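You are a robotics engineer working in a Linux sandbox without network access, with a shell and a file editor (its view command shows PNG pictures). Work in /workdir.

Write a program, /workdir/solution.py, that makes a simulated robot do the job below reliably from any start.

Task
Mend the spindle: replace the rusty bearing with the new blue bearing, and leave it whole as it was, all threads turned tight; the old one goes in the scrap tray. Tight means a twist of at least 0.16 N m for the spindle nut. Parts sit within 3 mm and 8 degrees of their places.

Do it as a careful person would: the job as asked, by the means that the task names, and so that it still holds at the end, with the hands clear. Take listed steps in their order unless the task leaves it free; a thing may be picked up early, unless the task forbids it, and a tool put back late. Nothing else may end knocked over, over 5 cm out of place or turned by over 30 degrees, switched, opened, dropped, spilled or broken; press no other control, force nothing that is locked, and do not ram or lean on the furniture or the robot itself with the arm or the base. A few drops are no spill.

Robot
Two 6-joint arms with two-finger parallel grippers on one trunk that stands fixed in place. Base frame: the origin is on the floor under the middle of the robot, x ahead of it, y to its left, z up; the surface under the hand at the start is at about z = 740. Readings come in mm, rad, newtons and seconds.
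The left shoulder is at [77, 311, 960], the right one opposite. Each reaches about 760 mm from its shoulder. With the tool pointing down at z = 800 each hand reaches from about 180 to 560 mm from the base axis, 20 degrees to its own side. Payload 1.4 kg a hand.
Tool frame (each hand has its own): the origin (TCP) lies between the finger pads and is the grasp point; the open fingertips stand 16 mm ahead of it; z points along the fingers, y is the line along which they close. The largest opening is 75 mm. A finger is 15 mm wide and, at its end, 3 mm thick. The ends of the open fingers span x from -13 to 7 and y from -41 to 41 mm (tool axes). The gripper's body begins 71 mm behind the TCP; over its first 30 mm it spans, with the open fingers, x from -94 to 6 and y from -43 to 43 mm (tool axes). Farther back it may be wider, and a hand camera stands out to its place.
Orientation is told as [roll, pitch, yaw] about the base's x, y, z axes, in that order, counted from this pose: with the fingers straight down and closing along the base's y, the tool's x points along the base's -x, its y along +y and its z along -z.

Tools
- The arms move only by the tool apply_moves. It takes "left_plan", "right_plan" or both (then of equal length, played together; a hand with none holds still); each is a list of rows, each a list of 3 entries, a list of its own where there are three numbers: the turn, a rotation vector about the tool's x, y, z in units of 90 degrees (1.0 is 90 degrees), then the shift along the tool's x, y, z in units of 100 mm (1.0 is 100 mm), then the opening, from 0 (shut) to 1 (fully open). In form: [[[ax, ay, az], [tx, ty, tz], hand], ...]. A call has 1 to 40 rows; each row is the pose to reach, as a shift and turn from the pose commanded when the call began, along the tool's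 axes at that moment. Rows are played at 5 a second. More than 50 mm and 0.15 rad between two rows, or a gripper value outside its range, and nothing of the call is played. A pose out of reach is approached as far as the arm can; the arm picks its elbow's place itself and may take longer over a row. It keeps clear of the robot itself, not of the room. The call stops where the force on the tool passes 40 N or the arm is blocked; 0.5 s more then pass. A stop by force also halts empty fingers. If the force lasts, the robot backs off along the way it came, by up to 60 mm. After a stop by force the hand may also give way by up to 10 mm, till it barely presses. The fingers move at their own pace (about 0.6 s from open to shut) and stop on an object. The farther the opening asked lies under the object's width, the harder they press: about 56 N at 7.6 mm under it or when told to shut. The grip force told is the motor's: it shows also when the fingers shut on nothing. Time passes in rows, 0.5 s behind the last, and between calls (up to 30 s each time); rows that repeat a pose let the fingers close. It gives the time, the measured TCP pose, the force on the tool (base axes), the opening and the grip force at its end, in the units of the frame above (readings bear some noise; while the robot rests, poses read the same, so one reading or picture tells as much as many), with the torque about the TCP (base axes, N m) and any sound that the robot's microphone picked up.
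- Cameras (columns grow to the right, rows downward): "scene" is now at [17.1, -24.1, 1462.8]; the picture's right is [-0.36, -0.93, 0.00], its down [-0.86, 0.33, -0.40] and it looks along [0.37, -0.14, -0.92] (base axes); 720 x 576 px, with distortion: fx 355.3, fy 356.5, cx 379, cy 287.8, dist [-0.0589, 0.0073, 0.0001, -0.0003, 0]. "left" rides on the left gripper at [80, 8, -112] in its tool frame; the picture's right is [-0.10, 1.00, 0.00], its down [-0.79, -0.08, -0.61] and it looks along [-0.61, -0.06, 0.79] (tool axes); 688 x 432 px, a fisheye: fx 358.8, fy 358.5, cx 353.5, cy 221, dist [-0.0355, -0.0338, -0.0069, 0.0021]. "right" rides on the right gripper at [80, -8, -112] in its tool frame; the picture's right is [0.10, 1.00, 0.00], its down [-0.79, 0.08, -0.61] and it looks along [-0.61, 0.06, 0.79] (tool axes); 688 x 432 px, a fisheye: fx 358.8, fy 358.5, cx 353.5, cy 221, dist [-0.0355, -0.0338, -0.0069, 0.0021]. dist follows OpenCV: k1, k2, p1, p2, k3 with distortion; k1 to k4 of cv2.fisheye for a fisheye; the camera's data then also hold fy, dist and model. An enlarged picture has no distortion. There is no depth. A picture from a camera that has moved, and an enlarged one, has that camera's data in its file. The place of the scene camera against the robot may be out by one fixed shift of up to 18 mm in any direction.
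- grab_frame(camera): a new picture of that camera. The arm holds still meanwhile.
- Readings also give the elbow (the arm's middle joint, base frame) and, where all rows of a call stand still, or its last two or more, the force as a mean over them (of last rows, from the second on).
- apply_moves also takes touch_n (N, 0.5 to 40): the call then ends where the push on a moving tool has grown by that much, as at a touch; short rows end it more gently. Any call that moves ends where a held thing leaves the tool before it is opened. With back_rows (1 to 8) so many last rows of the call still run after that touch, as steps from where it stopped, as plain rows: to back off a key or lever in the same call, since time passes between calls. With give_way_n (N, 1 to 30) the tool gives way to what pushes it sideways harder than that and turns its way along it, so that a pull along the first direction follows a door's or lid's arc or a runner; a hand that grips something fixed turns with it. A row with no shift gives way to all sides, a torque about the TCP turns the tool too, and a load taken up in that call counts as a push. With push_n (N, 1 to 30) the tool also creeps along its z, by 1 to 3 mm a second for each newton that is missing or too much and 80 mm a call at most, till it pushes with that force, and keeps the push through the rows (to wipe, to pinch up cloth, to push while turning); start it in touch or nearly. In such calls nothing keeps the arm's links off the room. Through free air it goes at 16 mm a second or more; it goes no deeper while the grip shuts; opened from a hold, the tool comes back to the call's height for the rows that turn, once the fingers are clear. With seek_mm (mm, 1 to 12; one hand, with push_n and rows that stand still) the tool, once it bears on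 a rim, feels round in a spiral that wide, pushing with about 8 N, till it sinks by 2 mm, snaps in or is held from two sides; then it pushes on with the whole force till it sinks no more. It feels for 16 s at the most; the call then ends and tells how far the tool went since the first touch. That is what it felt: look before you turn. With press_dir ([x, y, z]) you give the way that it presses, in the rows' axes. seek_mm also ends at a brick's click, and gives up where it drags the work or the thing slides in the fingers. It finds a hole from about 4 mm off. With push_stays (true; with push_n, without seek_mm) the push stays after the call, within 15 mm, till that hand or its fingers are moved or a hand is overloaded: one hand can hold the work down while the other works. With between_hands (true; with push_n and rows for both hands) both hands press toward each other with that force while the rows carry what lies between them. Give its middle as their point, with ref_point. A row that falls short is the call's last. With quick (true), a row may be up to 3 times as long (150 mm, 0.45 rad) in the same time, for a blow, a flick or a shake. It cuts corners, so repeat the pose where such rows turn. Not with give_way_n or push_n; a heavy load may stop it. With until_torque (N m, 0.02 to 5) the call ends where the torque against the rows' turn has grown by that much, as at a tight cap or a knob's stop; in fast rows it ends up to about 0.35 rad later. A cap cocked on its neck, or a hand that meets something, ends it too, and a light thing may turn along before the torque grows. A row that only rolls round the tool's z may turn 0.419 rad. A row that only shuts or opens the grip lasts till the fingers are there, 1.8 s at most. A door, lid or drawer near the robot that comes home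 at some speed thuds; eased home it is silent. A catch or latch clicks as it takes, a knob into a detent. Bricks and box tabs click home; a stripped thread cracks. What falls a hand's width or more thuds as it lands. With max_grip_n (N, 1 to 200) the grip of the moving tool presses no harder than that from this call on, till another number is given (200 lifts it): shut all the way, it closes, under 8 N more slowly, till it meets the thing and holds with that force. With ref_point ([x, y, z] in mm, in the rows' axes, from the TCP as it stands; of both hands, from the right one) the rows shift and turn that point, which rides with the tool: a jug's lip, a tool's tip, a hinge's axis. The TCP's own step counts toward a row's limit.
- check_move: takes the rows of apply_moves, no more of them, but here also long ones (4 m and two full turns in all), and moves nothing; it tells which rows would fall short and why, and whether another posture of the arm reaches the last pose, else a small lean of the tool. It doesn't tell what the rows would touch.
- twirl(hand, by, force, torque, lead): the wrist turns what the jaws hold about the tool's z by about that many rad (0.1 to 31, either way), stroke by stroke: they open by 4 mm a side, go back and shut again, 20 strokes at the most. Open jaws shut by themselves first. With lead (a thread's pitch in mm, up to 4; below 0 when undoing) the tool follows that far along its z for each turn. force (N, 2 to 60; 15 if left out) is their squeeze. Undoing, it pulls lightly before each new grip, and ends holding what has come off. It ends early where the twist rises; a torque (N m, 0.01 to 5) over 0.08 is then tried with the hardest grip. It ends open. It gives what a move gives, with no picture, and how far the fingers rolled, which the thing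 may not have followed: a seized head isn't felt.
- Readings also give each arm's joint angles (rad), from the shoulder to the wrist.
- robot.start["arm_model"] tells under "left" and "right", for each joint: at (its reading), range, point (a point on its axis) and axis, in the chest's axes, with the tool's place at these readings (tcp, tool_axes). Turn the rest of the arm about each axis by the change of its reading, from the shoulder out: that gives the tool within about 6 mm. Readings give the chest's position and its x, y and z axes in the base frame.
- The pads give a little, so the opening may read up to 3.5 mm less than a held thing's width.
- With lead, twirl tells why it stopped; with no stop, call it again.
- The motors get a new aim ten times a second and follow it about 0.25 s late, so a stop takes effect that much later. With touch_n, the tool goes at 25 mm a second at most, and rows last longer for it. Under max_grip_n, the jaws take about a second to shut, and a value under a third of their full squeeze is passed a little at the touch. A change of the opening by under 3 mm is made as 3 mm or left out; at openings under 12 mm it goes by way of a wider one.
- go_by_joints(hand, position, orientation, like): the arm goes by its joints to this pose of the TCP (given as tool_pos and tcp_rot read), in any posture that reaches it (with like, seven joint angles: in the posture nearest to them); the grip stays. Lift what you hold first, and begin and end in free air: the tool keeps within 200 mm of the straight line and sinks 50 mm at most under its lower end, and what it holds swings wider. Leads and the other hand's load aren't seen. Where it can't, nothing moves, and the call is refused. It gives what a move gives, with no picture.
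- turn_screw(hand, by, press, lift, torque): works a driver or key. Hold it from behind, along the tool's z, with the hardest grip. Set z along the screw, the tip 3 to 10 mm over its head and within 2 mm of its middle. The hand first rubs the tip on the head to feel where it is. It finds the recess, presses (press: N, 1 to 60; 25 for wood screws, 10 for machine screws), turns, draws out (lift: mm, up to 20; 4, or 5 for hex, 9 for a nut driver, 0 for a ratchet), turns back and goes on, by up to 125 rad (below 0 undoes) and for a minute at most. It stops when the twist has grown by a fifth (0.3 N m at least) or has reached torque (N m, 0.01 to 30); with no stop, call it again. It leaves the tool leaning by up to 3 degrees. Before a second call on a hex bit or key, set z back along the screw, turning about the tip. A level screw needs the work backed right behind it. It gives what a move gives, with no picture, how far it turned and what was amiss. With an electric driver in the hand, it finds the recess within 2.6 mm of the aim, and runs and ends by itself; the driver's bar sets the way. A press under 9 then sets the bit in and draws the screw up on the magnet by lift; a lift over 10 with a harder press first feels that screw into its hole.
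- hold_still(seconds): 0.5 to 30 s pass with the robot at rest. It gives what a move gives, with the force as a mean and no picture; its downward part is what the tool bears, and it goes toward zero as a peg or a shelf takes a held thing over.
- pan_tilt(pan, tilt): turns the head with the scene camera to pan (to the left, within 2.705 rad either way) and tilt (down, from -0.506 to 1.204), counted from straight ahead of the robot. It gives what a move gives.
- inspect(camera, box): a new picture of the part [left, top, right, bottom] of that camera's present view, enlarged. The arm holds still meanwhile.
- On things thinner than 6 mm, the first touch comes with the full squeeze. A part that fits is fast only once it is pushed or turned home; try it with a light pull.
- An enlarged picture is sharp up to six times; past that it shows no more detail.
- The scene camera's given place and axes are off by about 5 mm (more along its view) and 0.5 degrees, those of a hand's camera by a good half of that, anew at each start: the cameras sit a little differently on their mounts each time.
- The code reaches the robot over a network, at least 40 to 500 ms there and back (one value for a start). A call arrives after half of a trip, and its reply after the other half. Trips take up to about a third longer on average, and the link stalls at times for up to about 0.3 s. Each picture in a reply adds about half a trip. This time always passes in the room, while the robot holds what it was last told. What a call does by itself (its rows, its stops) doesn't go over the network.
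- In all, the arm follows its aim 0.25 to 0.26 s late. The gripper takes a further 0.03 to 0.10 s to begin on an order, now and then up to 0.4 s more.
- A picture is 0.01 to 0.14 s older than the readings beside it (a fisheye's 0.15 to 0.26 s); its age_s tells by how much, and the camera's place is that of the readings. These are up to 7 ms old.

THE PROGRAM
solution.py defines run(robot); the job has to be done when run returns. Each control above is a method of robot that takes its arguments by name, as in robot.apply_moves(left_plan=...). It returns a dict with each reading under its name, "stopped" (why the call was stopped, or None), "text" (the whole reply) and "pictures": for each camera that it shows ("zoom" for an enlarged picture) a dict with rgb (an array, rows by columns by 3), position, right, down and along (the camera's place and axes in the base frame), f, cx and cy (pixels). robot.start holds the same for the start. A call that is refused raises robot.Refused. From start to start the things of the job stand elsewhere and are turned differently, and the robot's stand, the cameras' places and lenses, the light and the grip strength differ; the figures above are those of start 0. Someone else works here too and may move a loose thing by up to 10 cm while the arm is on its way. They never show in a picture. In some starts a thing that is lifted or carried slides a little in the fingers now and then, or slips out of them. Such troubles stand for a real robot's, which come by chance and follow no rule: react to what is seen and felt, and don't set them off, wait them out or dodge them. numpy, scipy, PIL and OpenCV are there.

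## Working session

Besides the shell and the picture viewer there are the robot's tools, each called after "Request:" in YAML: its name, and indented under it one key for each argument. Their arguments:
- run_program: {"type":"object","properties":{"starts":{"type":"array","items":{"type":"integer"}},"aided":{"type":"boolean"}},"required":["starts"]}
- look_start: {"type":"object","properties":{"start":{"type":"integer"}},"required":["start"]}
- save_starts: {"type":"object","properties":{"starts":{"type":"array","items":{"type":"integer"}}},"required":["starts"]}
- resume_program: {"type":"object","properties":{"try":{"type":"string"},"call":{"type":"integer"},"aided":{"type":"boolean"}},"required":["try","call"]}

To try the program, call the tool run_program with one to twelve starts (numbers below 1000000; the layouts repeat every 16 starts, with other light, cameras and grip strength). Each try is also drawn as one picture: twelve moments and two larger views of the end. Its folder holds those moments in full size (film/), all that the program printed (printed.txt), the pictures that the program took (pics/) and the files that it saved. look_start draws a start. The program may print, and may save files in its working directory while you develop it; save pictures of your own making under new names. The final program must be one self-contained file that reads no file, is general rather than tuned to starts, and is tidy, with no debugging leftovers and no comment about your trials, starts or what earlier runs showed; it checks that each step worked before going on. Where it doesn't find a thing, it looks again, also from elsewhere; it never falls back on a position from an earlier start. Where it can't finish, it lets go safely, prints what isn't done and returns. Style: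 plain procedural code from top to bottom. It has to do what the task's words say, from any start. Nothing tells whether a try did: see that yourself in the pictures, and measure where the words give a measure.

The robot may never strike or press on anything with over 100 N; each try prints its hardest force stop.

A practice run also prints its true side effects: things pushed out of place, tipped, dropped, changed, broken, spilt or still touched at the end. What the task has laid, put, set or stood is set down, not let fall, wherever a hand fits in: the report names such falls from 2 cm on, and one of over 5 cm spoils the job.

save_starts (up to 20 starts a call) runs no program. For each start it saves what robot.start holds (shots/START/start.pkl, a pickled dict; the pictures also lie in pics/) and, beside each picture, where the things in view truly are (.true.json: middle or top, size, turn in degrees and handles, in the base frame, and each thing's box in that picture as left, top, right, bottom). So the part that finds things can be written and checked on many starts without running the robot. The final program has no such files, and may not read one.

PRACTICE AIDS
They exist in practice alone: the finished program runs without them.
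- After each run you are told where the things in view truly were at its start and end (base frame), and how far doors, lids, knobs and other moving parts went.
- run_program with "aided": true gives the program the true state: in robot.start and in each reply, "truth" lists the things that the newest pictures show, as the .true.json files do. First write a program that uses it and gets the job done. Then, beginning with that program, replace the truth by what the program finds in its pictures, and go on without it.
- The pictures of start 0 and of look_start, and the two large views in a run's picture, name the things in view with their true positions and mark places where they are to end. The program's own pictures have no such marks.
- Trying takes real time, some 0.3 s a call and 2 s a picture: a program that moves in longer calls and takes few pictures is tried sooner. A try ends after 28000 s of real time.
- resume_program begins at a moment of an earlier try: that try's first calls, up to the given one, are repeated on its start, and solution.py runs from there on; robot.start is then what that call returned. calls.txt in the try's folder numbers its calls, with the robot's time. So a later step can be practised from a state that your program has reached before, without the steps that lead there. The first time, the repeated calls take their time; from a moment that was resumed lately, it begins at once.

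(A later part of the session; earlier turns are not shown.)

```bash
cd /workdir; sed -n 291,530p dev/src/e_task.py; cat dev/hooks.py
```

```text
        nut['pose'] = raised(job['place'], nut['pose'][2, 3] - job['level'])
    settle(job['robot'], hand, grasp(nut, yaw, lean), 1.2)
    close_on(job, hand, nut)


def comes_off(job, hand):
    """Pulls lightly at the held nut, twice, and tells whether it follows both times."""
    for _ in range(2):
        before = where(hand)
        if play(job['robot'], hand, line(before, raised(before, 9), 4), shake=True) or where(hand)[2, 3] < before[2, 3] + 3.5:
            return False
    return True


def release_nut(job, hand, height):
    nut = let_go(job, hand)
    nut['pose'] = raised(job['place'], np.clip(height, nut['seat'], SHAFT_TOP))


def unscrew(job, hand, nut):
    """Turns the nut, stroke by stroke, until it comes away in the fingers."""
    centre = job['place'][:3, 3]
    swing, lean = plan_strokes(job, hand, nut)
    first, rise = outward(hand, centre) - swing, PITCH * swing / 180
    for stroke in range(2000 // swing):
        grip_nut(job, hand, nut, first, lean, stroke % 4 == 0)
        height = nut['pose'][2, 3] - job['level'] + rise
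        follow(job['robot'], hand, arc(grasp(nut, first, lean), centre, 2 * swing, rise))
        if height > nut['seat'] + 6 and comes_off(job, hand):
            return
        release_nut(job, hand, height)
    raise Mishap("the nut doesn't come off")


def start_thread(job, hand):
    """Presses the held nut on the end of the shaft and turns it until the thread holds it."""
    centre, swing = job['place'][:3, 3], swing_for(job, hand, on_axis(job, hand, SHAFT_TOP, 0))
    come_over(job, hand, swing)
    for _ in range(4):
        pose = on_axis(job, hand, SHAFT_TOP - 7, outward(hand, centre) + swing)
        move(job['robot'], hand, pose, 3, shake=True)
        play(job['robot'], hand, arc(pose, centre, -2 * swing), until_torque=0.25)
        if not comes_off(job, hand):
            return release_nut(job, hand, SHAFT_TOP - 1)
        line_up(job, hand, SHAFT_TOP + 7, swing)
    raise Mishap("the nut doesn't catch the thread")


def screw_down(job, hand, nut):
    """Runs the nut down and turns it on in small steps until the twist, less the wrist's own friction, is firm."""
    centre = job['place'][:3, 3]
    swing, lean = plan_strokes(job, hand, nut)
    first, drop, friction = outward(hand, centre) + swing, PITCH * swing / 180, [0.1]
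    for stroke in range(2000 // swing):
        grip_nut(job, hand, nut, first, lean, stroke % 4 == 0)
        height, pose = nut['pose'][2, 3] - job['level'] - drop, raised(grasp(nut, first, lean), -2)
        if play(job['robot'], hand, arc(pose, centre, -2 * swing, -drop), until_torque=0.15):
            done = (first - heading(where(hand)) + 20) % 360 - 20
            for degrees in np.arange(done + 2, min(done + 60, 2 * swing), 2):
                follow(job['robot'], hand, [spun(pose, centre, -degrees, -drop)])
                if hand['twist'] > np.median(friction) + FIRM_TWIST:
                    return leave(job, hand)
        else:
            friction.append(hand['twist'])
        release_nut(job, hand, height)
    raise Mishap("the nut doesn't get tight")


# ---------------------------------------------------------------- the job

def has_arrived(job, part, target):
    if target == 'spindle':
        return part['seated'] or part['name'] == 'nut' and on_shaft(job, part)
    if target == 'tray':
        return (np.abs(apply(inv(job['tray']), middle(part))) < (60, 40, 30)).all()
    return apart(middle(part), job['place'][:3, 3]) > 100 and tilt(part['pose']) < ASKEW


def approach(job, hand, part, grip):
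    """Makes room for a hand, brings it over a part with open fingers and looks at the part.  Gives the picture."""
    put_to_work(job, hand)
    travel(job, hand, grip)
    jaws(job['robot'], hand, opening_for(part))
    return look_at(job, hand, part, close=False)


def carry(job, part, target):
    """Takes a part to the target, or to a site from which it can be taken there."""
    hand, grip, aim = plan(job, part, target)
    approach(job, hand, part, grip)
    if part['name'] == 'nut' and on_shaft(job, part):
        unscrew(job, hand, part)
    else:
        chosen, grip, aim = plan(job, part, target)
        if chosen is not hand:
            return
        take(job, hand, part, grip)
    if aim == 'aside':
        lay_aside(job, hand, shared=target == 'tray' or hand is not job['hands'][0])
    elif aim == 'tray':
        lay_in_tray(job, hand)
    elif part['name'] == 'nut':
        start_thread(job, hand)
    else:
        slide_on(job, hand)


def free_hand(job, hand, shared=False):
    """After a mishap, empties a hand: the nut stays on its thread, and any other part is laid aside."""
    hand['sag'], part = np.zeros(6), hand['part']
    if part and part['name'] == 'nut' and apart(load_pose(hand)[:3, 3], job['place'][:3, 3]) < 20:
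        if foot_height(job, hand) < SHAFT_TOP + 3 and not comes_off(job, hand):
            return release_nut(job, hand, foot_height(job, hand))
    if part:
        lay_aside(job, hand, shared)
    elif hand['opening'] == 0:
        jaws(job['robot'], hand, WIDEST)


def persist(job, part, step, *arguments):
    """Repeats a step with a part until it says that it is done, and puts things in order after each mishap."""
    for attempt in range(10):
        try:
            for hand in job['hands'] if attempt else ():
                free_hand(job, hand, part['rusty'] or hand is not job['hands'][0])
            if part['lost']:
                seek(job, part)
            if step(job, part, *arguments):
                return
        except Mishap as mishap:
            print('Trying again:', mishap)
    raise Unfinished(f"the {part['name']} gave trouble again and again")


def bring(job, part, target):
    if target == 'tray' and job['tray'] is None:
        survey(job)
        if job['tray'] is None:
            raise Mishap('the tray is nowhere to be seen')
    if not has_arrived(job, part, target):
        carry(job, part, target)
    return has_arrived(job, part, target)


def examine(job, bearing):
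    hand, grip, _ = plan(job, bearing, 'aside')
    picture = approach(job, hand, bearing, grip)
    bearing['rusty'] = is_rusty(job, picture, eye(hand), bearing, bearing['pose'])
    return True


def fasten(job, nut):
    if not bring(job, nut, 'spindle'):
        return False
    hand, grip, _ = plan(job, nut, 'aside')
    approach(job, hand, nut, grip)
    screw_down(job, hand, nut)
    if not nut['seated']:
        print('The nut jammed above its seat.')
        persist(job, nut, bring, 'aside')
    return nut['seated']


def take_stock(job, new):
    """Finds the spindle, the tray and the new bearing, turning the head where it has to."""
    for hand in job['hands']:
        park(job, hand)
    for pan, nod in ((0.2, 1.05), (-0.3, 1.0), (0.6, 1.0), (0.0, 0.8), (0.0, 1.15)):
        job['robot'].pan_tilt(pan=pan, tilt=nod)
        if find_spindle(job, scene_picture(job)):
            job['hands'].sort(key=lambda hand: apart(hand['chain']['points'][0], job['place'][:3, 3]))
            for part in job['parts']:
                if part['seated']:
                    part['pose'] = raised(job['place'], part['seat'])
            survey(job)
            if job['tray'] is not None and not new['lost']:
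                return
    if job['tray'] is None or job['bench'] is None:
        raise Unfinished("the spindle and the scrap tray aren't both to be seen")
    seek(job, new)


def mend(job, to_do):
    *stack, new = job['parts']
    take_stock(job, new)
    removed = []
    for part in reversed(stack):
        if 'bearing' in part['name']:
            persist(job, part, examine)
        if part['rusty'] or part is stack[0]:
            break
        persist(job, part, bring, 'aside')
        removed.append(part)
    if part['rusty']:
        persist(job, part, bring, 'tray')
        to_do.remove('scrap the rusty bearing')
        new['seat'] = part['seat']
        persist(job, new, bring, 'spindle')
        to_do.remove('fit the new bearing')
    else:
        print('Neither bearing looks rusty.')
    for part in reversed(removed[1:]):
        persist(job, part, bring, 'spindle')
    to_do.remove('build the spindle up')
    persist(job, removed[0], fasten)
    to_do.remove('tighten the nut')


def withdraw(job):
    """Sets down whatever is still held and takes the hands clear."""
    for hand in job['hands']:
        try:
            if hand['part']:
                try:
                    lay_aside(job, hand)
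                except Unfinished:
                    touch_down(job['robot'], hand, where(hand))
                    let_go(job, hand)
            park(job, hand)
        except (Mishap, job['robot'].Refused) as trouble:
            print(f"The {hand['side']} hand stays where it is:", trouble)


def new_job(robot):
    parts = [part | {'seated': True} for part in spindle_parts()]
    parts.append(new_part('new bearing', bearing_shape, 21, 12, 0, 2) | {'lost': True})
    return {'robot': robot, 'hands': [new_hand(robot, side) for side in ('left', 'right')], 'parts': parts,
            'place': None, 'level': None, 'tray': None, 'bench': None, 'bare': None, 'tall': None}


def run(robot):
    job = new_job(robot)
    to_do = ['scrap the rusty bearing', 'fit the new bearing', 'build the spindle up', 'tighten the nut']
    try:
        mend(job, to_do)
    except (Mishap, Unfinished, robot.Refused) as trouble:
        print('Giving up:', trouble)
    withdraw(job)
    print('Not done: ' + '; '.join(to_do) if to_do else 'The spindle is mended.')


# ======== development hooks
import pickle as _pk, functools as _ft, time as _tm, sys as _sys, traceback as _tb, builtins as _bi
np.set_printoptions(precision=1, suppress=True, linewidth=200)
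_LOG = open('log.txt', 'w'); _S = dict(depth=0, n=0, clock=0, job=None, truth={}, rec=[])
def _log(*a):
    _bi.print(f"{_S['n']:4d} {_S['clock']:6.1f}", ' ' * _S['depth'], *a, file=_LOG); _LOG.flush()
def print(*a):
    _log('PRINT', *a); _bi.print(_S['n'], *a)
def _rv(T): return np.degrees(Rotation.from_matrix(T[:3, :3]).as_rotvec())
def _rel(T):
    j = _S['job']; return T[:3, 3] - j['place'][:3, 3] if j and j['place'] is not None else T[:3, 3]
def _hs(h):
    w = where(h); e = Rotation.from_matrix(w[:3, :3] @ DOWN).as_euler('xyz', degrees=True)
    s = f"{h['side'][0]} {_rel(w)} {e} w{h['width']} tw{h['twist']}"
    if h['part']:
        f = w @ h['held']; s += f" foot {_rel(f)} tilt {tilt(f):.1f} yaw {heading(f):.1f}"
    return s
class _Robot:
    def __init__(s, r): s.r = r; s.start = r.start; s.Refused = r.Refused
    def __getattr__(s, name):
        def call(**kw):
            reply = getattr(s.r, name)(**kw); _S['n'] += 1; _S['clock'] = reply.get('clock', _S['clock'])
            if reply.get('stopped'): _log('STOP', reply['stopped'][:110])
            for k in reply:
                if 'sound' in k or 'heard' in k: _log('SOUND', reply[k])
            for t in reply.get('truth', []):
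                if 'centre' in t:
                    v = (tuple(t['centre']), t.get('yaw'), t.get('tilt'))
                    key = (t['name'], v)
                    if key not in _S['truth']: _log('      truth', t['name'], *v)
                    _S['truth'][key] = 1
            keep = {k: v for k, v in reply.items() if k != 'truth'}; keep['pictures'] = {c: {**p, 'rgb': None} for c, p in reply.get('pictures', {}).items()}
            if not getattr(s.r, 'offline', False): _pk.dump((name, {}, {k: v for k, v in keep.items() if k != 'text' and 'chest' not in k}), _S['file']); _S['file'].flush()
            return reply
        return call
def _wrap(name, after=None, enter=True):
    f = globals()[name]
    @_ft.wraps(f)
    def g(*a, **k):
        tag = ' '.join(x['name'] if isinstance(x, dict) and 'name' in x else x['side'] if isinstance(x, dict) and 'side' in x else x if isinstance(x, str) else '' for x in a).strip()
        if enter: _log(name, tag); _S['depth'] += 1
        n = _S['n']
        try: r = f(*a, **k)
        finally: _S['depth'] -= enter
        if after: _log(name, after(r, _S['n'] - n, *a, **k))
        return r
    globals()[name] = g
for _n in 'calibrate survey seek take leave set_down lay_aside lay_in_tray line_up slide_on unscrew start_thread screw_down carry examine fasten'.split(): _wrap(_n)
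_wrap('travel', lambda r, n, job, h, goal: _hs(h), False)
_wrap('settle', lambda r, n, robot, h, goal, *a, **k: f"n{n} miss {difference(goal, where(h))[3:]} " + _hs(h), False)
_wrap('touch_down', lambda r, n, robot, h, goal: f"n{n} " + _hs(h), False)
_wrap('jaws', lambda r, n, robot, h, *a, **k: _hs(h), False)
_wrap('comes_off', lambda r, n, job, h: f"{r} " + _hs(h), False)
_med0 = np.nanmedian
def _blue(*a):
    got = []
    np.nanmedian = lambda x, **k: (got.append(_med0(x, **k)), got[-1])[1]
    try: _rusty0(*a)
    finally: np.nanmedian = _med0
    return got[0]
_rusty0 = is_rusty
_wrap('is_rusty', lambda r, n, *a: f"{r} {_blue(*a):.2f}", False)
_wrap('looks_bare', lambda r, n, *a: r, False)
_wrap('plan_strokes', lambda r, n, *a: r, False)
_wrap('plan', lambda r, n, *a: f"{r[0]['side']} {_rel(r[1])} {Rotation.from_matrix(r[1][:3, :3] @ DOWN).as_euler('xyz', degrees=True)} {r[2]}", False)
_wrap('note_pose', lambda r, n, job, p, pose: f"{p['name']} {_rel(pose)} tilt {tilt(pose):.1f} yaw {heading(pose):.1f} seated {p['seated']}", False)
_wrap('recognise', lambda r, n, job, p, *a: f"{p['name']} {r[1]:.2f} " + ('' if r[0] is None else f"{_rel(r[0])} tilt {tilt(r[0]):.0f}"), False)
_play0 = play
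def play(robot, hand, poses, shake=False, **options):
    r = _play0(robot, hand, poses, shake, **options)
    who = [_sys._getframe(k).f_code.co_name for k in (1, 2, 3)]
    if set(who) & {'slide_on', 'screw_down', 'start_thread', 'unscrew'} and not set(who) & {'grip_nut', 'settle', 'leave', 'travel', 'comes_off'}: _log('play', r, _hs(hand))
    return r
_fit0 = fit
def fit(picture, camera, body, guess, *a, **k):
    pose, share = _fit0(picture, camera, body, guess, *a, **k)
    who = _sys._getframe(1).f_code.co_name
    if who == '<genexpr>': who = _sys._getframe(3).f_code.co_name
    if who not in ('<listcomp>', 'recognise', 'find_spindle'):
        _log('  fit', who, f"{share:.2f}", 'shift', pose[:3, 3] - guess[:3, 3], 'turn', _rv(pose @ inv(guess)))
    if 'on_fit' in _S: _S['on_fit'](who, picture, camera, body, pose, share, a)
    return pose, share
_mend0 = mend
def mend(job, to_do):
    _S['job'] = job
    return _mend0(job, to_do)
_run0 = run
def run(robot):
    if not getattr(robot, 'offline', False):
        _S['file'] = open('rec.npy', 'wb'); _pk.dump({k: v for k, v in robot.start.items() if k != 'pictures'}, _S['file'])
    t = _tm.time(); c = _tm.process_time()
    try: _run0(_Robot(robot))
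    except Exception:
        _log(_tb.format_exc()); _bi.print('CRASH', _tb.format_exc()[-400:])
    _bi.print('calls', _S['n'], 'clock', _S['clock'], 'real', round(_tm.time() - t), 'cpu', round(_tm.process_time() - c))
```

Request:
run_program:
  starts: [0,5,6,13,1,4,9,2,11,14,15,7]
  aided: true

```text
start 0: the program ran to its end; ended at 983 s after 210 calls; force stops 0; side effects: none; picture: runs/030_start0/film.png
truly, at the start (base frame, mm): blue bearing middle [273.0, 11.0, 746.0], turned 130.0 degrees; spindle housing middle [380.0, 50.0, 807.0], turned -90.0 degrees; belt pulley middle [380.0, 50.0, 841.0], turned -90.0 degrees; spindle nut middle [380.0, 50.0, 861.0], turned -90.0 degrees; scrap tray top [432.0, -107.0, 744.0], turned -133.0 degrees; scrap tray middle [432.0, -107.0, 753.0], turned -133.0 degrees
truly, at the end (base frame, mm): blue bearing middle [273.0, 11.0, 746.0], turned 130.0 degrees; bearing spacer middle [380.0, 50.0, 806.0], turned -90.0 degrees; blue bearing middle [380.0, 50.0, 824.0], turned -90.0 degrees; spindle housing middle [920.0, 166.0, 767.0], turned -6.0 degrees; belt pulley middle [447.0, 162.0, 751.0], turned -71.0 degrees; spindle nut middle [370.0, 172.0, 747.0], turned -160.0 degrees; rusty bearing middle [380.0, 50.0, 788.0], turned -90.0 degrees; scrap tray top [432.0, -107.0, 744.0], turned -133.0 degrees
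7 ('housing', 1)
160 toppled
176 Trying again: the housing slipped out of the fingers
209 Giving up: no hand gets at the housing
210 Not done: scrap the rusty bearing; fit the new bearing; build the spindle up; tighten the nut
calls 210 clock 982.7 real 1029 cpu 331

start 5: the program ran to its end; ended at 599 s after 167 calls; force stops 0; side effects: none; picture: runs/030_start5/film.png
truly, at the start (base frame, mm): blue bearing middle [445.0, 32.0, 746.0], turned 136.0 degrees; spindle housing middle [380.0, 100.0, 807.0], turned -90.0 degrees; belt pulley middle [380.0, 100.0, 841.0], turned -90.0 degrees; spindle nut middle [380.0, 100.0, 861.0], turned -90.0 degrees; scrap tray top [460.0, -200.0, 744.0], turned -90.0 degrees; scrap tray middle [460.0, -200.0, 753.0], turned -90.0 degrees; spindle leaflet middle [642.0, 113.0, 873.0], turned -80.0 degrees
truly, at the end (base frame, mm): blue bearing middle [445.0, 32.0, 746.0], turned 136.0 degrees; blue bearing middle [380.0, 100.0, 824.0], turned -90.0 degrees; spindle housing middle [380.0, 100.0, 807.0], turned -90.0 degrees; belt pulley middle [392.0, 356.0, 752.0], turned -72.0 degrees; spindle nut middle [380.0, 222.0, 747.0], turned -172.0 degrees; scrap tray top [460.0, -200.0, 744.0], turned -90.0 degrees; scrap tray middle [460.0, -200.0, 753.0], turned -90.0 degrees
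7 ('pulley', 2)
166 Giving up: the pulley isn't where it was
167 Not done: scrap the rusty bearing; fit the new bearing; build the spindle up; tighten the nut
calls 167 clock 599.3 real 516 cpu 47

start 6: the program ran to its end; ended at 1098 s after 328 calls; force stops 0; side effects: none; picture: runs/030_start6/film.png
truly, at the start (base frame, mm): blue bearing middle [349.0, 61.0, 746.0], turned 143.0 degrees; spindle housing middle [430.0, 150.0, 807.0], turned -90.0 degrees; belt pulley middle [430.0, 150.0, 841.0], turned -90.0 degrees; spindle nut middle [430.0, 150.0, 861.0], turned -90.0 degrees; scrap tray top [422.0, -117.0, 744.0], turned -13.0 degrees; scrap tray middle [422.0, -117.0, 753.0], turned -13.0 degrees
truly, at the end (base frame, mm): blue bearing middle [349.0, 61.0, 746.0], turned 143.0 degrees; blue bearing middle [430.0, 150.0, 824.0], turned -89.0 degrees; spindle housing middle [431.0, 150.0, 807.0], turned -36.0 degrees; belt pulley middle [485.0, 268.0, 751.0], turned -73.0 degrees; spindle nut middle [406.0, 269.0, 747.0], turned -171.0 degrees; scrap tray top [422.0, -117.0, 744.0], turned -13.0 degrees
7 ('housing', 2)
185 toppled
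327 Giving up: test over
328 Not done: scrap the rusty bearing; fit the new bearing; build the spindle up; tighten the nut
calls 328 clock 1097.8 real 1037 cpu 111

start 13: the program ran to its end; ended at 728 s after 215 calls; force stops 0; side effects: none; picture: runs/030_start13/film.png
truly, at the start (base frame, mm): blue bearing middle [317.0, -33.0, 746.0], turned 10.0 degrees; spindle housing middle [430.0, 50.0, 807.0], turned -90.0 degrees; belt pulley middle [430.0, 50.0, 841.0], turned -90.0 degrees; spindle nut middle [430.0, 50.0, 861.0], turned -90.0 degrees; scrap tray top [494.0, -81.0, 744.0], turned -13.0 degrees; scrap tray middle [494.0, -81.0, 753.0], turned -13.0 degrees
truly, at the end (base frame, mm): blue bearing middle [317.0, -33.0, 746.0], turned 10.0 degrees; spindle housing middle [430.0, 50.0, 807.0], turned -90.0 degrees; belt pulley middle [430.0, 50.0, 841.0], turned 90.0 degrees; spindle nut middle [404.0, 169.0, 747.0], turned -162.0 degrees; scrap tray top [494.0, -81.0, 744.0], turned -13.0 degrees
7 ('pulley', 1)
139 toppled
145 Trying again: the pulley isn't where it was
151 Trying again: the pulley isn't where it was
183 Trying again: the pulley slipped out of the fingers
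214 Giving up: test over
215 Not done: scrap the rusty bearing; fit the new bearing; build the spindle up; tighten the nut
calls 215 clock 727.8 real 647 cpu 98

start 1: the program ran to its end; ended at 69 s after 23 calls; force stops 0; side effects: none; picture: runs/030_start1/film.png
truly, at the start (base frame, mm): blue bearing middle [526.0, 247.0, 746.0], turned 56.0 degrees; spindle housing middle [430.0, 200.0, 807.0], turned -90.0 degrees; belt pulley middle [430.0, 200.0, 841.0], turned -90.0 degrees; spindle nut middle [430.0, 200.0, 861.0], turned -90.0 degrees; scrap tray top [510.0, -100.0, 744.0], turned -90.0 degrees; scrap tray middle [510.0, -100.0, 753.0], turned -90.0 degrees
truly, at the end (base frame, mm): blue bearing middle [617.0, 237.0, 746.0], turned 53.0 degrees; spindle housing middle [430.0, 200.0, 807.0], turned -90.0 degrees; belt pulley middle [430.0, 200.0, 841.0], turned -90.0 degrees; spindle nut middle [430.0, 200.0, 861.0], turned -90.0 degrees; scrap tray top [510.0, -100.0, 744.0], turned -90.0 degrees
7 ('new bearing', 1)
22 Giving up: the new bearing isn't where it was
23 Not done: scrap the rusty bearing; fit the new bearing; build the spindle up; tighten the nut
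calls 23 clock 69.1 real 87 cpu 15

start 4: the program ran to its end; ended at 5700 s after 1753 calls; force stops 0; side effects: none; picture: runs/030_start4/film.png
truly, at the start (base frame, mm): blue bearing middle [556.0, -224.0, 746.0], turned 163.0 degrees; spindle housing middle [530.0, 100.0, 807.0], turned -90.0 degrees; belt pulley middle [530.0, 100.0, 841.0], turned -90.0 degrees; spindle nut middle [530.0, 100.0, 861.0], turned -90.0 degrees; scrap tray top [385.0, -54.0, 744.0], turned -86.0 degrees; scrap tray middle [385.0, -54.0, 753.0], turned -86.0 degrees
truly, at the end (base frame, mm): blue bearing middle [530.0, 100.0, 788.0], turned -159.0 degrees; spindle housing middle [531.0, 100.0, 807.0], turned -86.0 degrees; belt pulley middle [530.0, 100.0, 841.0], turned -89.0 degrees; spindle nut middle [530.0, 100.0, 861.0], turned 34.0 degrees; rusty bearing middle [383.0, -55.0, 750.0], turned -113.0 degrees; scrap tray top [385.0, -54.0, 744.0], turned -86.0 degrees
7 None
142 Trying again: the fingers missed the nut
145 Trying again: the nut isn't where it was
365 Trying again: the nut doesn't come off
575 Trying again: the nut doesn't come off
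784 Trying again: the nut doesn't come off
1004 Trying again: the nut doesn't come off
1225 Trying again: the nut doesn't come off
1753 The spindle is mended.
calls 1753 clock 5700.3 real 5144 cpu 156

start 9: the program ran to its end; ended at 1665 s after 559 calls; force stops 0; side effects: none; picture: runs/030_start9/film.png
truly, at the start (base frame, mm): blue bearing middle [604.0, -10.0, 746.0], turned 144.0 degrees; spindle housing middle [530.0, 150.0, 807.0], turned -90.0 degrees; belt pulley middle [530.0, 150.0, 841.0], turned -90.0 degrees; spindle nut middle [530.0, 150.0, 861.0], turned -90.0 degrees; scrap tray top [452.0, -153.0, 744.0], turned 62.0 degrees; scrap tray middle [452.0, -153.0, 753.0], turned 62.0 degrees
truly, at the end (base frame, mm): blue bearing middle [530.0, 150.0, 788.0], turned 155.0 degrees; spindle housing middle [530.0, 150.0, 807.0], turned -88.0 degrees; belt pulley middle [530.0, 150.0, 841.0], turned -90.0 degrees; spindle nut middle [530.0, 150.0, 861.0], turned -38.0 degrees; rusty bearing middle [456.0, -155.0, 750.0], turned -122.0 degrees; scrap tray top [452.0, -153.0, 744.0], turned 62.0 degrees
7 None
559 The spindle is mended.
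calls 559 clock 1665.0 real 1474 cpu 77

start 2: the program ran to its end; ended at 1461 s after 470 calls; force stops 0; side effects: none; picture: runs/030_start2/film.png
truly, at the start (base frame, mm): blue bearing middle [427.0, 198.0, 746.0], turned 139.0 degrees; spindle housing middle [530.0, 200.0, 807.0], turned -90.0 degrees; belt pulley middle [530.0, 200.0, 841.0], turned -90.0 degrees; spindle nut middle [530.0, 200.0, 861.0], turned -90.0 degrees; scrap tray top [514.0, 55.0, 744.0], turned 179.0 degrees; scrap tray middle [514.0, 55.0, 753.0], turned 179.0 degrees
truly, at the end (base frame, mm): blue bearing middle [530.0, 200.0, 788.0], turned 141.0 degrees; blue bearing middle [530.0, 200.0, 824.0], turned -91.0 degrees; spindle housing middle [531.0, 200.0, 807.0], turned -92.0 degrees; belt pulley middle [530.0, 200.0, 841.0], turned -89.0 degrees; spindle nut middle [530.0, 200.0, 861.0], turned 14.0 degrees; rusty bearing middle [514.0, 54.0, 750.0], turned -109.0 degrees; scrap tray top [514.0, 55.0, 744.0], turned 179.0 degrees
7 None
470 The spindle is mended.
calls 470 clock 1460.9 real 1316 cpu 72

start 11: the program ran to its end; ended at 1592 s after 487 calls; force stops 0; side effects: none; picture: runs/030_start11/film.png
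truly, at the start (base frame, mm): blue bearing middle [429.0, -46.0, 746.0], turned 80.0 degrees; spindle housing middle [530.0, 250.0, 807.0], turned -90.0 degrees; belt pulley middle [530.0, 250.0, 841.0], turned -90.0 degrees; spindle nut middle [530.0, 250.0, 861.0], turned -90.0 degrees; scrap tray top [449.0, 113.0, 744.0], turned -169.0 degrees; scrap tray middle [449.0, 113.0, 753.0], turned -169.0 degrees
truly, at the end (base frame, mm): blue bearing middle [530.0, 250.0, 788.0], turned 129.0 degrees; blue bearing middle [530.0, 250.0, 824.0], turned -90.0 degrees; spindle housing middle [530.0, 250.0, 807.0], turned -90.0 degrees; belt pulley middle [530.0, 250.0, 841.0], turned -90.0 degrees; spindle nut middle [530.0, 250.0, 861.0], turned -11.0 degrees; rusty bearing middle [451.0, 111.0, 750.0], turned -108.0 degrees; scrap tray top [449.0, 113.0, 744.0], turned -169.0 degrees
7 None
210 Trying again: the new bearing isn't where it was
487 The spindle is mended.
calls 487 clock 1592.0 real 1394 cpu 77

start 14: the program ran to its end; ended at 1584 s after 478 calls; force stops 0; side effects: none; picture: runs/030_start14/film.png
truly, at the start (base frame, mm): blue bearing middle [417.0, 10.0, 746.0], turned 9.0 degrees; spindle housing middle [480.0, 200.0, 807.0], turned -90.0 degrees; belt pulley middle [480.0, 200.0, 841.0], turned -90.0 degrees; spindle nut middle [480.0, 200.0, 861.0], turned -90.0 degrees; scrap tray top [560.0, -100.0, 744.0], turned -90.0 degrees; scrap tray middle [560.0, -100.0, 753.0], turned -90.0 degrees
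truly, at the end (base frame, mm): blue bearing middle [480.0, 200.0, 788.0], turned 34.0 degrees; spindle housing middle [481.0, 200.0, 807.0], turned -91.0 degrees; belt pulley middle [480.0, 200.0, 841.0], turned -90.0 degrees; spindle nut middle [480.0, 200.0, 861.0], turned 21.0 degrees; rusty bearing middle [564.0, -102.0, 750.0], turned -138.0 degrees; scrap tray top [560.0, -100.0, 744.0], turned -90.0 degrees
7 None
348 Trying again: the pulley isn't where it was
478 The spindle is mended.
calls 478 clock 1584.0 real 1483 cpu 100

start 15: the program ran to its end; ended at 1669 s after 477 calls; force stops 0; side effects: none; picture: runs/030_start15/film.png
truly, at the start (base frame, mm): blue bearing middle [358.0, -95.0, 746.0], turned -135.0 degrees; spindle housing middle [430.0, 100.0, 807.0], turned -90.0 degrees; belt pulley middle [430.0, 100.0, 841.0], turned -90.0 degrees; spindle nut middle [430.0, 100.0, 861.0], turned -90.0 degrees; scrap tray top [510.0, -200.0, 744.0], turned -90.0 degrees; scrap tray middle [510.0, -200.0, 753.0], turned -90.0 degrees
truly, at the end (base frame, mm): blue bearing middle [430.0, 100.0, 788.0], turned -110.0 degrees; spindle housing middle [430.0, 100.0, 807.0], turned -90.0 degrees; belt pulley middle [430.0, 100.0, 841.0], turned -88.0 degrees; spindle nut middle [430.0, 100.0, 861.0], turned -20.0 degrees; rusty bearing middle [510.0, -203.0, 750.0], turned -132.0 degrees; scrap tray top [510.0, -200.0, 744.0], turned -90.0 degrees
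7 None
477 The spindle is mended.
calls 477 clock 1668.3 real 1473 cpu 88

start 7: the program ran to its end; ended at 1446 s after 452 calls; force stops 0; side effects: none; picture: runs/030_start7/film.png
truly, at the start (base frame, mm): blue bearing middle [507.0, -89.0, 746.0], turned -24.0 degrees; spindle housing middle [480.0, 200.0, 807.0], turned -90.0 degrees; belt pulley middle [480.0, 200.0, 841.0], turned -90.0 degrees; spindle nut middle [480.0, 200.0, 861.0], turned -90.0 degrees; scrap tray top [369.0, 81.0, 744.0], turned 84.0 degrees; scrap tray middle [369.0, 81.0, 753.0], turned 84.0 degrees
truly, at the end (base frame, mm): blue bearing middle [480.0, 200.0, 788.0], turned 4.0 degrees; bearing spacer middle [480.0, 200.0, 806.0], turned -90.0 degrees; blue bearing middle [480.0, 200.0, 824.0], turned -74.0 degrees; spindle housing middle [480.0, 200.0, 807.0], turned -93.0 degrees; belt pulley middle [480.0, 200.0, 841.0], turned -90.0 degrees; spindle nut middle [480.0, 200.0, 861.0], turned 12.0 degrees; rusty bearing middle [368.0, 83.0, 750.0], turned -112.0 degrees; scrap tray top [369.0, 81.0, 744.0], turned 84.0 degrees
7 None
452 The spindle is mended.
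calls 452 clock 1446.1 real 1288 cpu 70
```

```bash
cd /workdir/runs/030_start4; ls; sed -n 1,150p log.txt | cut -c1-210
```

```text
calls.txt
film
film.png
log.txt
pics
printed.txt
solution.py
   1    1.5        truth blue bearing (556.0, -224.0, 746.0) 163.0 0
   1    1.5        truth spindle housing (530.0, 100.0, 807.0) -90.0 0
   1    1.5        truth belt pulley (530.0, 100.0, 841.0) -90.0 0
   1    1.5        truth spindle nut (530.0, 100.0, 861.0) -90.0 0
   1    1.5        truth scrap tray (385.0, -54.0, 753.0) -86.0 0
   5    6.4  survey 
   7    6.4   is_rusty False 0.60
   7    6.4   recognise new bearing 0.68 [  26.8 -323.1   -0.5] tilt 1
   7    6.4   note_pose new bearing [  26.8 -323.1   -0.5] tilt 0.8 yaw -0.0 seated False
   7    6.4  PRINT None
   7    6.4  carry nut aside
   7    6.4   plan left [ -3.2   1.3 133.4] [  0.  -20.  -22.9] aside
   7    6.4   calibrate left
   8   22.8          truth spindle leaflet (797.0, 76.0, 873.0) -110.0 0
   8   22.8    travel l [-68.7  28.9 184.5] [ -0.  -14.6 -22.8] w75.1 tw-0.02
   9   22.8      fit calibrate 0.94 shift [-2.3  2.6  1.7] turn [-0.  0.  0.]
  10   22.8      fit sight 0.48 shift [  2.6 -17.4  -8.6] turn [-1.6 -0.  -4.3]
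  10   22.8      fit sight 0.75 shift [ 6.6 -0.8 -0.5] turn [-0.2 -2.9  0.1]
  10   22.8      fit sight 0.75 shift [0. 0. 0.] turn [-0. -0.  0.]
  10   22.8      fit sight 0.75 shift [ 0. -0. -0.] turn [-0.  0. -0.]
  11   30.6    travel l [-71.  -21.1 183.7] [  0.3 -14.7  16.8] w75.1 tw0.0
  12   30.6      fit sight 0.78 shift [ 0.6 -1.3  1. ] turn [-0.1 -0.2 -0.1]
  12   30.6      fit sight 0.78 shift [-0. -0.  0.] turn [ 0. -0. -0.]
  13   38.2    travel l [-34.9  64.3 184.1] [ -0.4 -14.8 -63. ] w75.1 tw0.01
  14   38.2      fit sight 0.74 shift [ 0.5  2.3 -1.1] turn [-0.1  0.1  0.2]
  14   38.2      fit sight 0.74 shift [-0.  0.  0.] turn [-0. -0. -0.]
  15   44.6   travel l [ -5.8   3.1 136.4] [  0.1 -19.4 -22.8] w75.1 tw0.01
  16   46.5   jaws l [ -6.    2.7 136.6] [  0.2 -19.4 -22.8] w54.4 tw0.0
  17   46.5     fit sight 0.78 shift [-0.  -0.7  1. ] turn [ 0. -0. -0.]
  17   46.5     fit look_at 0.74 shift [-0.2  0.1  0.3] turn [-0.2 -0.4  0. ]
  17   46.5   note_pose nut [ -0.2   0.1 114.3] tilt 0.4 yaw 0.4 seated True
  17   46.5   unscrew left nut
  17   46.5    plan_strokes (60, 20)
  19   54.2    settle n1 miss [ 1.2 -0.3  1.2] l [ -1.9   3.8 136.5] [ -0.4 -19.9 -83.1] w54.4 tw0.04
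  20   54.2      fit sight 0.74 shift [ 0.7  0.9 -0. ] turn [-0.2  0.2 -0.2]
  20   54.2      fit look_at 0.73 shift [ 0.2 -0.1 -0.5] turn [-0.1  0.4 -0. ]
  20   54.2    note_pose nut [  0.   -0.  113.8] tilt 0.4 yaw 0.4 seated True
  22   62.2    settle n2 miss [ 0.  -0.  -0.1] l [ -0.5   3.4 133.4] [ -0.1 -19.8 -82.7] w54.4 tw0.0
  23   64.4    jaws l [ -0.7   3.8 133.3] [ -0.2 -19.8 -82.7] w30.9 tw-0.01
  24   69.1          truth spindle nut (530.0, 100.0, 861.0) 21.0 0
  24   69.1    play False l [ -4.9  -4.8 133.8] [ -0.3 -19.4  37. ] w30.6 tw-0.07 foot [ -2.2  -2.9 114.3] tilt 0.6 yaw 120.1
  25   70.7    jaws l [ -4.5  -4.6 133.2] [ -0.4 -19.3  37. ] w53.4 tw0.03
  29   85.5    settle n3 miss [-0.2 -0.5 -1.9] l [ -0.3   3.9 135.7] [  0.  -19.9 -82.7] w53.4 tw0.04
  30   87.8    jaws l [ -1.1   3.4 136.2] [ -0.1 -19.9 -82.7] w30.3 tw-0.02
  31   92.4          truth spindle nut (530.0, 100.0, 862.0) 141.0 0
  31   92.4    play False l [ -5.7  -6.2 136.2] [ -0.4 -19.6  36.6] w30.3 tw-0.16 foot [ -2.6  -4.1 114.8] tilt 0.5 yaw 119.5
  32   94.1          truth spindle nut (530.0, 100.0, 862.0) 140.0 0
  32   94.1    jaws l [ -5.2  -6.2 136.8] [ -0.5 -19.4  36.6] w54.4 tw-0.03
  36  108.7    settle n3 miss [ 0.4 -0.  -1.4] l [ -0.9   3.4 135.8] [  0.  -20.  -82.9] w54.4 tw0.01
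  37  110.9    jaws l [ -0.8   3.2 136. ] [  0.2 -20.  -83. ] w30.3 tw-0.02
  38  115.7          truth spindle nut (530.0, 100.0, 862.0) -100.0 0
  38  115.7    play False l [ -4.4  -5.  136.5] [ -0.4 -19.3  36.7] w30.3 tw-0.08 foot [ -1.7  -3.2 115.6] tilt 0.8 yaw 119.9
  39  117.3    jaws l [ -2.5  -5.7 139.7] [ -0.8 -19.4  36.9] w54.4 tw-0.01
  41  125.4    settle n1 miss [-0.6  0.5 -0.7] l [  0.2   2.9 135.7] [  0.2 -19.9 -83.1] w54.4 tw-0.01
  42  127.9    jaws l [ -0.4   2.7 136.3] [ -0.  -20.  -83.1] w30.3 tw-0.04
  43  132.8          truth spindle nut (530.0, 100.0, 863.0) 20.0 0
  43  132.8    play False l [ -4.2  -5.2 136.5] [ -0.3 -19.6  36.8] w30.3 tw-0.11 foot [ -1.9  -3.6 116.4] tilt 0.4 yaw 120.1
  44  134.4          truth spindle nut (530.0, 100.0, 863.0) 21.0 0
  44  134.4    jaws l [ -2.8  -5.1 135.9] [ -0.5 -19.6  37.1] w54.4 tw0.0
  46  142.5    settle n1 miss [ 0.5 -1.3 -0. ] l [ -1.    4.7 139.6] [ -0.  -20.  -82.8] w54.4 tw0.0
  47  142.5      fit sight 0.72 shift [-0.1 -0.5  0.4] turn [-0.2  0.1 -0. ]
  47  142.5      fit look_at 0.73 shift [ 0.  -0.3 -0.2] turn [-0.3  0.   0. ]
  47  142.5    note_pose nut [  0.   -0.3 116. ] tilt 0.4 yaw 0.4 seated True
  48  146.9    settle n1 miss [0.3 0.3 1.5] l [ -0.7   3.1 133.9] [ -0.2 -20.2 -83. ] w54.4 tw0.0
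  49  149.2    jaws l [ -1.    4.1 132.9] [ -0.4 -20.1 -82.9] w30.6 tw-0.03
  50  153.9          truth spindle nut (530.0, 100.0, 863.0) 141.0 0
  50  153.9    play False l [ -5.   -5.6 133.8] [ -0.3 -19.   36.9] w30.6 tw-0.12 foot [ -2.7  -4.  115.8] tilt 1.2 yaw 120.3
  51  155.5    jaws l [ -5.4  -5.2 134. ] [ -0.2 -18.9  36.9] w53.4 tw-0.01
  55  170.3    settle n3 miss [0.1 0.2 1.9] l [ -0.6   3.2 134.1] [ -0.2 -20.  -82.9] w53.4 tw0.0
  56  172.6    jaws l [ -1.1   3.  134.6] [ -0.3 -19.7 -82.7] w30.6 tw-0.02
  57  177.2          truth spindle nut (530.0, 100.0, 864.0) -99.0 0
  57  177.2    play False l [ -5.1  -5.6 135. ] [ -0.2 -19.6  36.9] w30.6 tw-0.1 foot [ -2.5  -3.7 117.4] tilt 0.5 yaw 120.3
  58  178.8    jaws l [ -5.3  -6.1 133.8] [ -0.2 -19.6  36.9] w53.4 tw-0.04
  60  186.9    settle n1 miss [-0.4 -0.2  0.3] l [ -0.1   3.6 136.3] [ -0.  -20.1 -82.7] w53.4 tw0.0
  61  189.0    jaws l [ -0.3   3.6 137.8] [ -0.1 -20.1 -82.6] w30.3 tw-0.01
  62  193.6          truth spindle nut (530.0, 100.0, 865.0) 21.0 0
  62  193.6    play False l [ -4.   -4.5 138.2] [ -0.2 -19.8  36.7] w30.3 tw-0.13 foot [ -1.2  -2.5 119. ] tilt 0.4 yaw 119.7
  63  195.2    jaws l [ -3.6  -5.5 138.6] [ -0.5 -19.8  36.6] w54.4 tw-0.01
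  66  206.9    settle n2 miss [ 0.2  0.1 -0.5] l [ -0.6   3.3 137.6] [  0.1 -20.  -82.9] w54.4 tw-0.02
  67  209.2    jaws l [ -0.7   3.2 140.1] [ -0.  -20.1 -82.9] w30.3 tw0.02
  68  213.8          truth spindle nut (530.0, 100.0, 865.0) 140.0 0
  68  213.8    play False l [ -4.5  -4.9 140.1] [ -0.3 -19.5  36.9] w30.3 tw-0.08 foot [ -1.8  -3.1 120.2] tilt 0.6 yaw 120.1
  69  215.5    jaws l [ -4.5  -5.7 140.1] [ -0.3 -19.5  36.8] w54.4 tw-0.03
  71  223.7    settle n1 miss [ 0.3  0.3 -0.9] l [ -0.7   3.1 142.6] [  0.1 -20.  -82.9] w54.4 tw-0.03
  72  223.7      fit sight 0.74 shift [-0.5 -0.6  0.4] turn [-0.1 -0.  -0.1]
  72  223.7      fit look_at 0.72 shift [ 0.  -0.1  0.1] turn [-0.1 -0.  -0. ]
  72  223.7    note_pose nut [  0.   -0.1 118.4] tilt 0.1 yaw 0.4 seated False
  74  231.4    settle n2 miss [-0.2  0.3 -0.9] l [ -0.3   3.1 138.7] [  0.  -19.9 -83.3] w54.4 tw-0.01
  75  233.7    jaws l [ -0.4   3.5 139. ] [  0.  -20.  -83.3] w30.3 tw0.07
  76  238.3          truth spindle nut (530.0, 100.0, 866.0) -100.0 0
  76  238.3    play False l [ -3.8  -4.8 139.2] [ -0.6 -19.8  36.7] w30.3 tw-0.11 foot [ -1.3  -3.2 118.8] tilt 0.6 yaw 120.1
  77  240.0    jaws l [ -2.8  -4.2 139.4] [ -0.8 -19.8  36.7] w54.4 tw-0.06
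  79  248.2    settle n1 miss [ 0.5 -0.3  0.5] l [ -0.9   3.7 137.8] [ -0.2 -19.9 -82.9] w54.4 tw-0.03
  80  250.4    jaws l [  0.    3.6 139.2] [ -0.1 -20.2 -83. ] w30.3 tw0.02
  81  255.1          truth spindle nut (530.0, 100.0, 866.0) 20.0 0
  81  255.1    play False l [ -3.3  -4.6 139.8] [ -0.3 -19.8  37.1] w30.3 tw-0.09 foot [ -0.2  -2.4 120.9] tilt 0.3 yaw 120.3
  82  256.8    jaws l [ -2.8  -4.9 140.1] [ -0.4 -19.8  37. ] w54.4 tw0.0
  84  264.9    settle n1 miss [0.4 0.4 1. ] l [ -0.9   3.  137.9] [ -0.  -19.9 -82.9] w54.4 tw0.01
  85  267.2          truth spindle nut (530.0, 100.0, 866.0) 21.0 0
  85  267.2    jaws l [ -0.4   3.3 139. ] [  0.2 -19.8 -82.8] w30.6 tw0.04
  86  271.9          truth spindle nut (530.0, 100.0, 867.0) 140.0 0
  86  271.9    play False l [ -3.2  -3.6 139.3] [ -0.2 -20.   36.5] w30.6 tw-0.09 foot [ -0.7  -1.8 121. ] tilt 0.2 yaw 119.8
  87  275.6          truth spindle nut (530.0, 100.0, 867.0) 141.0 0
  87  275.6    comes_off False l [ -3.2  -4.9 141.1] [  0.  -19.6  36.7] w30.6 tw-0.09 foot [ -0.8  -3.2 122.7] tilt 0.3 yaw 119.9
  88  277.3    jaws l [ -3.3  -4.7 140.4] [  0.1 -19.5  36.7] w54.4 tw0.01
  90  285.5    settle n1 miss [ 0.1 -0.3 -0.9] l [ -0.5   3.7 140.4] [  0.1 -20.2 -83. ] w54.4 tw-0.03
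  91  287.7    jaws l [ -0.1   3.2 142.6] [  0.1 -20.3 -82.8] w30.3 tw0.02
  92  292.5          truth spindle nut (530.0, 100.0, 868.0) -99.0 0
  92  292.5    play False l [ -4.   -5.6 142.5] [ -0.5 -19.6  36.7] w30.3 tw-0.12 foot [ -1.   -3.6 122.1] tilt 0.8 yaw 119.9
  93  296.2    comes_off False l [ -3.7  -5.7 144.4] [ -0.1 -19.2  36.8] w30.3 tw-0.06 foot [ -1.   -3.7 124. ] tilt 1.0 yaw 120.2
  94  298.0    jaws l [ -2.5  -5.  146.8] [ -0.2 -19.3  37.1] w54.4 tw-0.06
  96  306.1    settle n1 miss [-0.7  0.1  1.1] l [  0.3   3.3 143. ] [ -0.1 -20.  -82.7] w54.4 tw0.03
  97  306.1      fit sight 0.74 shift [ 0.6 -0.3  0.3] turn [-0.1  0.  -0. ]
  97  306.1      fit look_at 0.81 shift [ 0.1 -0.5 -0.2] turn [-0.2 -0.   0. ]
  97  306.1    note_pose nut [  0.1  -0.5 120.5] tilt 0.2 yaw 0.4 seated False
  98  310.4    settle n1 miss [-0.5  0.1  1. ] l [  0.1   3.3 138.9] [ -0.1 -20.  -83. ] w54.4 tw0.01
  99  312.6    jaws l [ -0.8   3.5 138.7] [ -0.4 -20.  -82.9] w30.6 tw0.04
 100  317.3          truth spindle nut (530.0, 100.0, 868.0) 21.0 0
 100  317.3    play False l [ -4.5  -5.1 139.3] [ -0.4 -19.3  36.7] w30.6 tw-0.1 foot [ -2.   -3.4 120.9] tilt 0.8 yaw 120.0
 101  321.0    comes_off False l [ -4.2  -4.6 140.3] [ -0.1 -19.1  36.8] w30.6 tw-0.03 foot [ -1.8  -2.9 121.8] tilt 0.9 yaw 120.2
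 102  322.6    jaws l [ -3.8  -4.6 139. ] [ -0.2 -19.2  36.8] w53.4 tw-0.01
 105  333.9    settle n2 miss [ 0.5 -0.4 -0.6] l [ -0.9   3.8 141.1] [  0.1 -19.9 -82.9] w53.4 tw-0.01
 106  336.2    jaws l [ -1.2   3.7 142.3] [ -0.1 -20.  -82.9] w30.3 tw0.0
 107  340.9          truth spindle nut (530.0, 100.0, 869.0) 140.0 0
 107  340.9    play False l [ -5.   -4.  142.7] [ -0.5 -19.4  36.6] w30.3 tw-0.06 foot [ -1.9  -1.9 122.6] tilt 0.7 yaw 119.8
 108  344.6          truth spindle nut (530.0, 100.0, 869.0) 141.0 0
 108  344.6    comes_off False l [ -5.4  -5.1 143.5] [ -0.1 -19.   36.5] w30.3 tw-0.05 foot [ -2.5  -3.  123.3] tilt 0.9 yaw 119.8
 109  346.2    jaws l [ -4.5  -5.8 142.5] [ -0.3 -19.1  36.5] w54.4 tw0.02
 112  357.6    settle n2 miss [0.3 0.2 0.5] l [ -0.7   3.2 140.6] [ -0.  -20.1 -82.7] w54.4 tw0.01
 113  359.9    jaws l [ -0.6   2.8 142.9] [ -0.  -20.1 -82.7] w30.3 tw-0.04
 114  364.5          truth spindle nut (530.0, 100.0, 869.0) -100.0 0
 114  364.5    play False l [ -4.4  -4.6 143. ] [ -0.4 -19.6  36.7] w30.3 tw-0.07 foot [ -1.9  -2.9 124. ] tilt 0.6 yaw 119.7
 115  368.3    comes_off False l [ -3.6  -3.6 144.4] [  0.1 -19.2  36.8] w30.3 tw0.03 foot [ -1.3  -1.8 125.4] tilt 0.9 yaw 119.9
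 116  370.2          truth spindle nut (530.0, 100.0, 869.0) -99.0 0
 116  370.2    jaws l [ -3.6  -4.3 144. ] [  0.2 -19.2  36.7] w54.4 tw0.04
 118  378.4    settle n1 miss [-0.1  0.1  0. ] l [ -0.3   3.3 141.6] [ -0. -20. -83.] w54.4 tw-0.01
 119  380.7    jaws l [ -1.1   3.4 143.1] [ -0.4 -20.1 -82.9] w30.3 tw0.0
 120  385.4          truth spindle nut (530.0, 100.0, 870.0) 21.0 0
 120  385.4    play False l [ -4.1  -4.3 143.5] [ -0.1 -19.1  37. ] w30.3 tw-0.13 foot [ -1.7  -2.5 124. ] tilt 1.0 yaw 120.3
 121  389.1    comes_off False l [ -4.2  -5.7 145.8] [  0.4 -18.8  36.8] w30.3 tw-0.03 foot [ -2.   -3.9 126.3] tilt 1.3 yaw 120.3
 122  390.8    jaws l [ -4.2  -5.2 144.5] [  0.5 -18.8  36.8] w54.4 tw-0.03
 124  398.9    settle n1 miss [-0.2  0.6  2.3] l [ -0.3   2.8 143.9] [ -0.  -19.9 -83. ] w54.4 tw-0.02
 125  398.9      fit sight 0.74 shift [ 0.   0.8 -0.2] turn [0.1 0.  0.1]
 125  398.9      fit look_at 0.78 shift [ 0.1 -0.6 -0.1] turn [-0.2  0.1 -0. ]
 125  398.9    note_pose nut [  0.1  -0.6 122.7] tilt 0.2 yaw 0.4 seated False
 127  406.8    settle n2 miss [-0.5  0.5 -0.7] l [  0.1   2.9 142.8] [  0.1 -20.2 -83.1] w54.4 tw-0.05
 128  409.0    jaws l [ -0.6   3.1 145. ] [ -0.  -20.2 -83. ] w30.3 tw0.0
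 129  413.7          truth spindle nut (530.0, 100.0, 870.0) 141.0 0
 129  413.7    play False l [ -4.2  -4.8 145. ] [ -0.5 -19.8  36.7] w30.3 tw-0.11 foot [ -1.9  -3.3 124.9] tilt 0.6 yaw 120.0
 130  417.4    comes_off False l [ -4.1  -5.6 146.8] [ -0.1 -19.4  36.8] w30.3 tw0.03 foot [ -2.   -4.1 126.7] tilt 0.8 yaw 120.1
```

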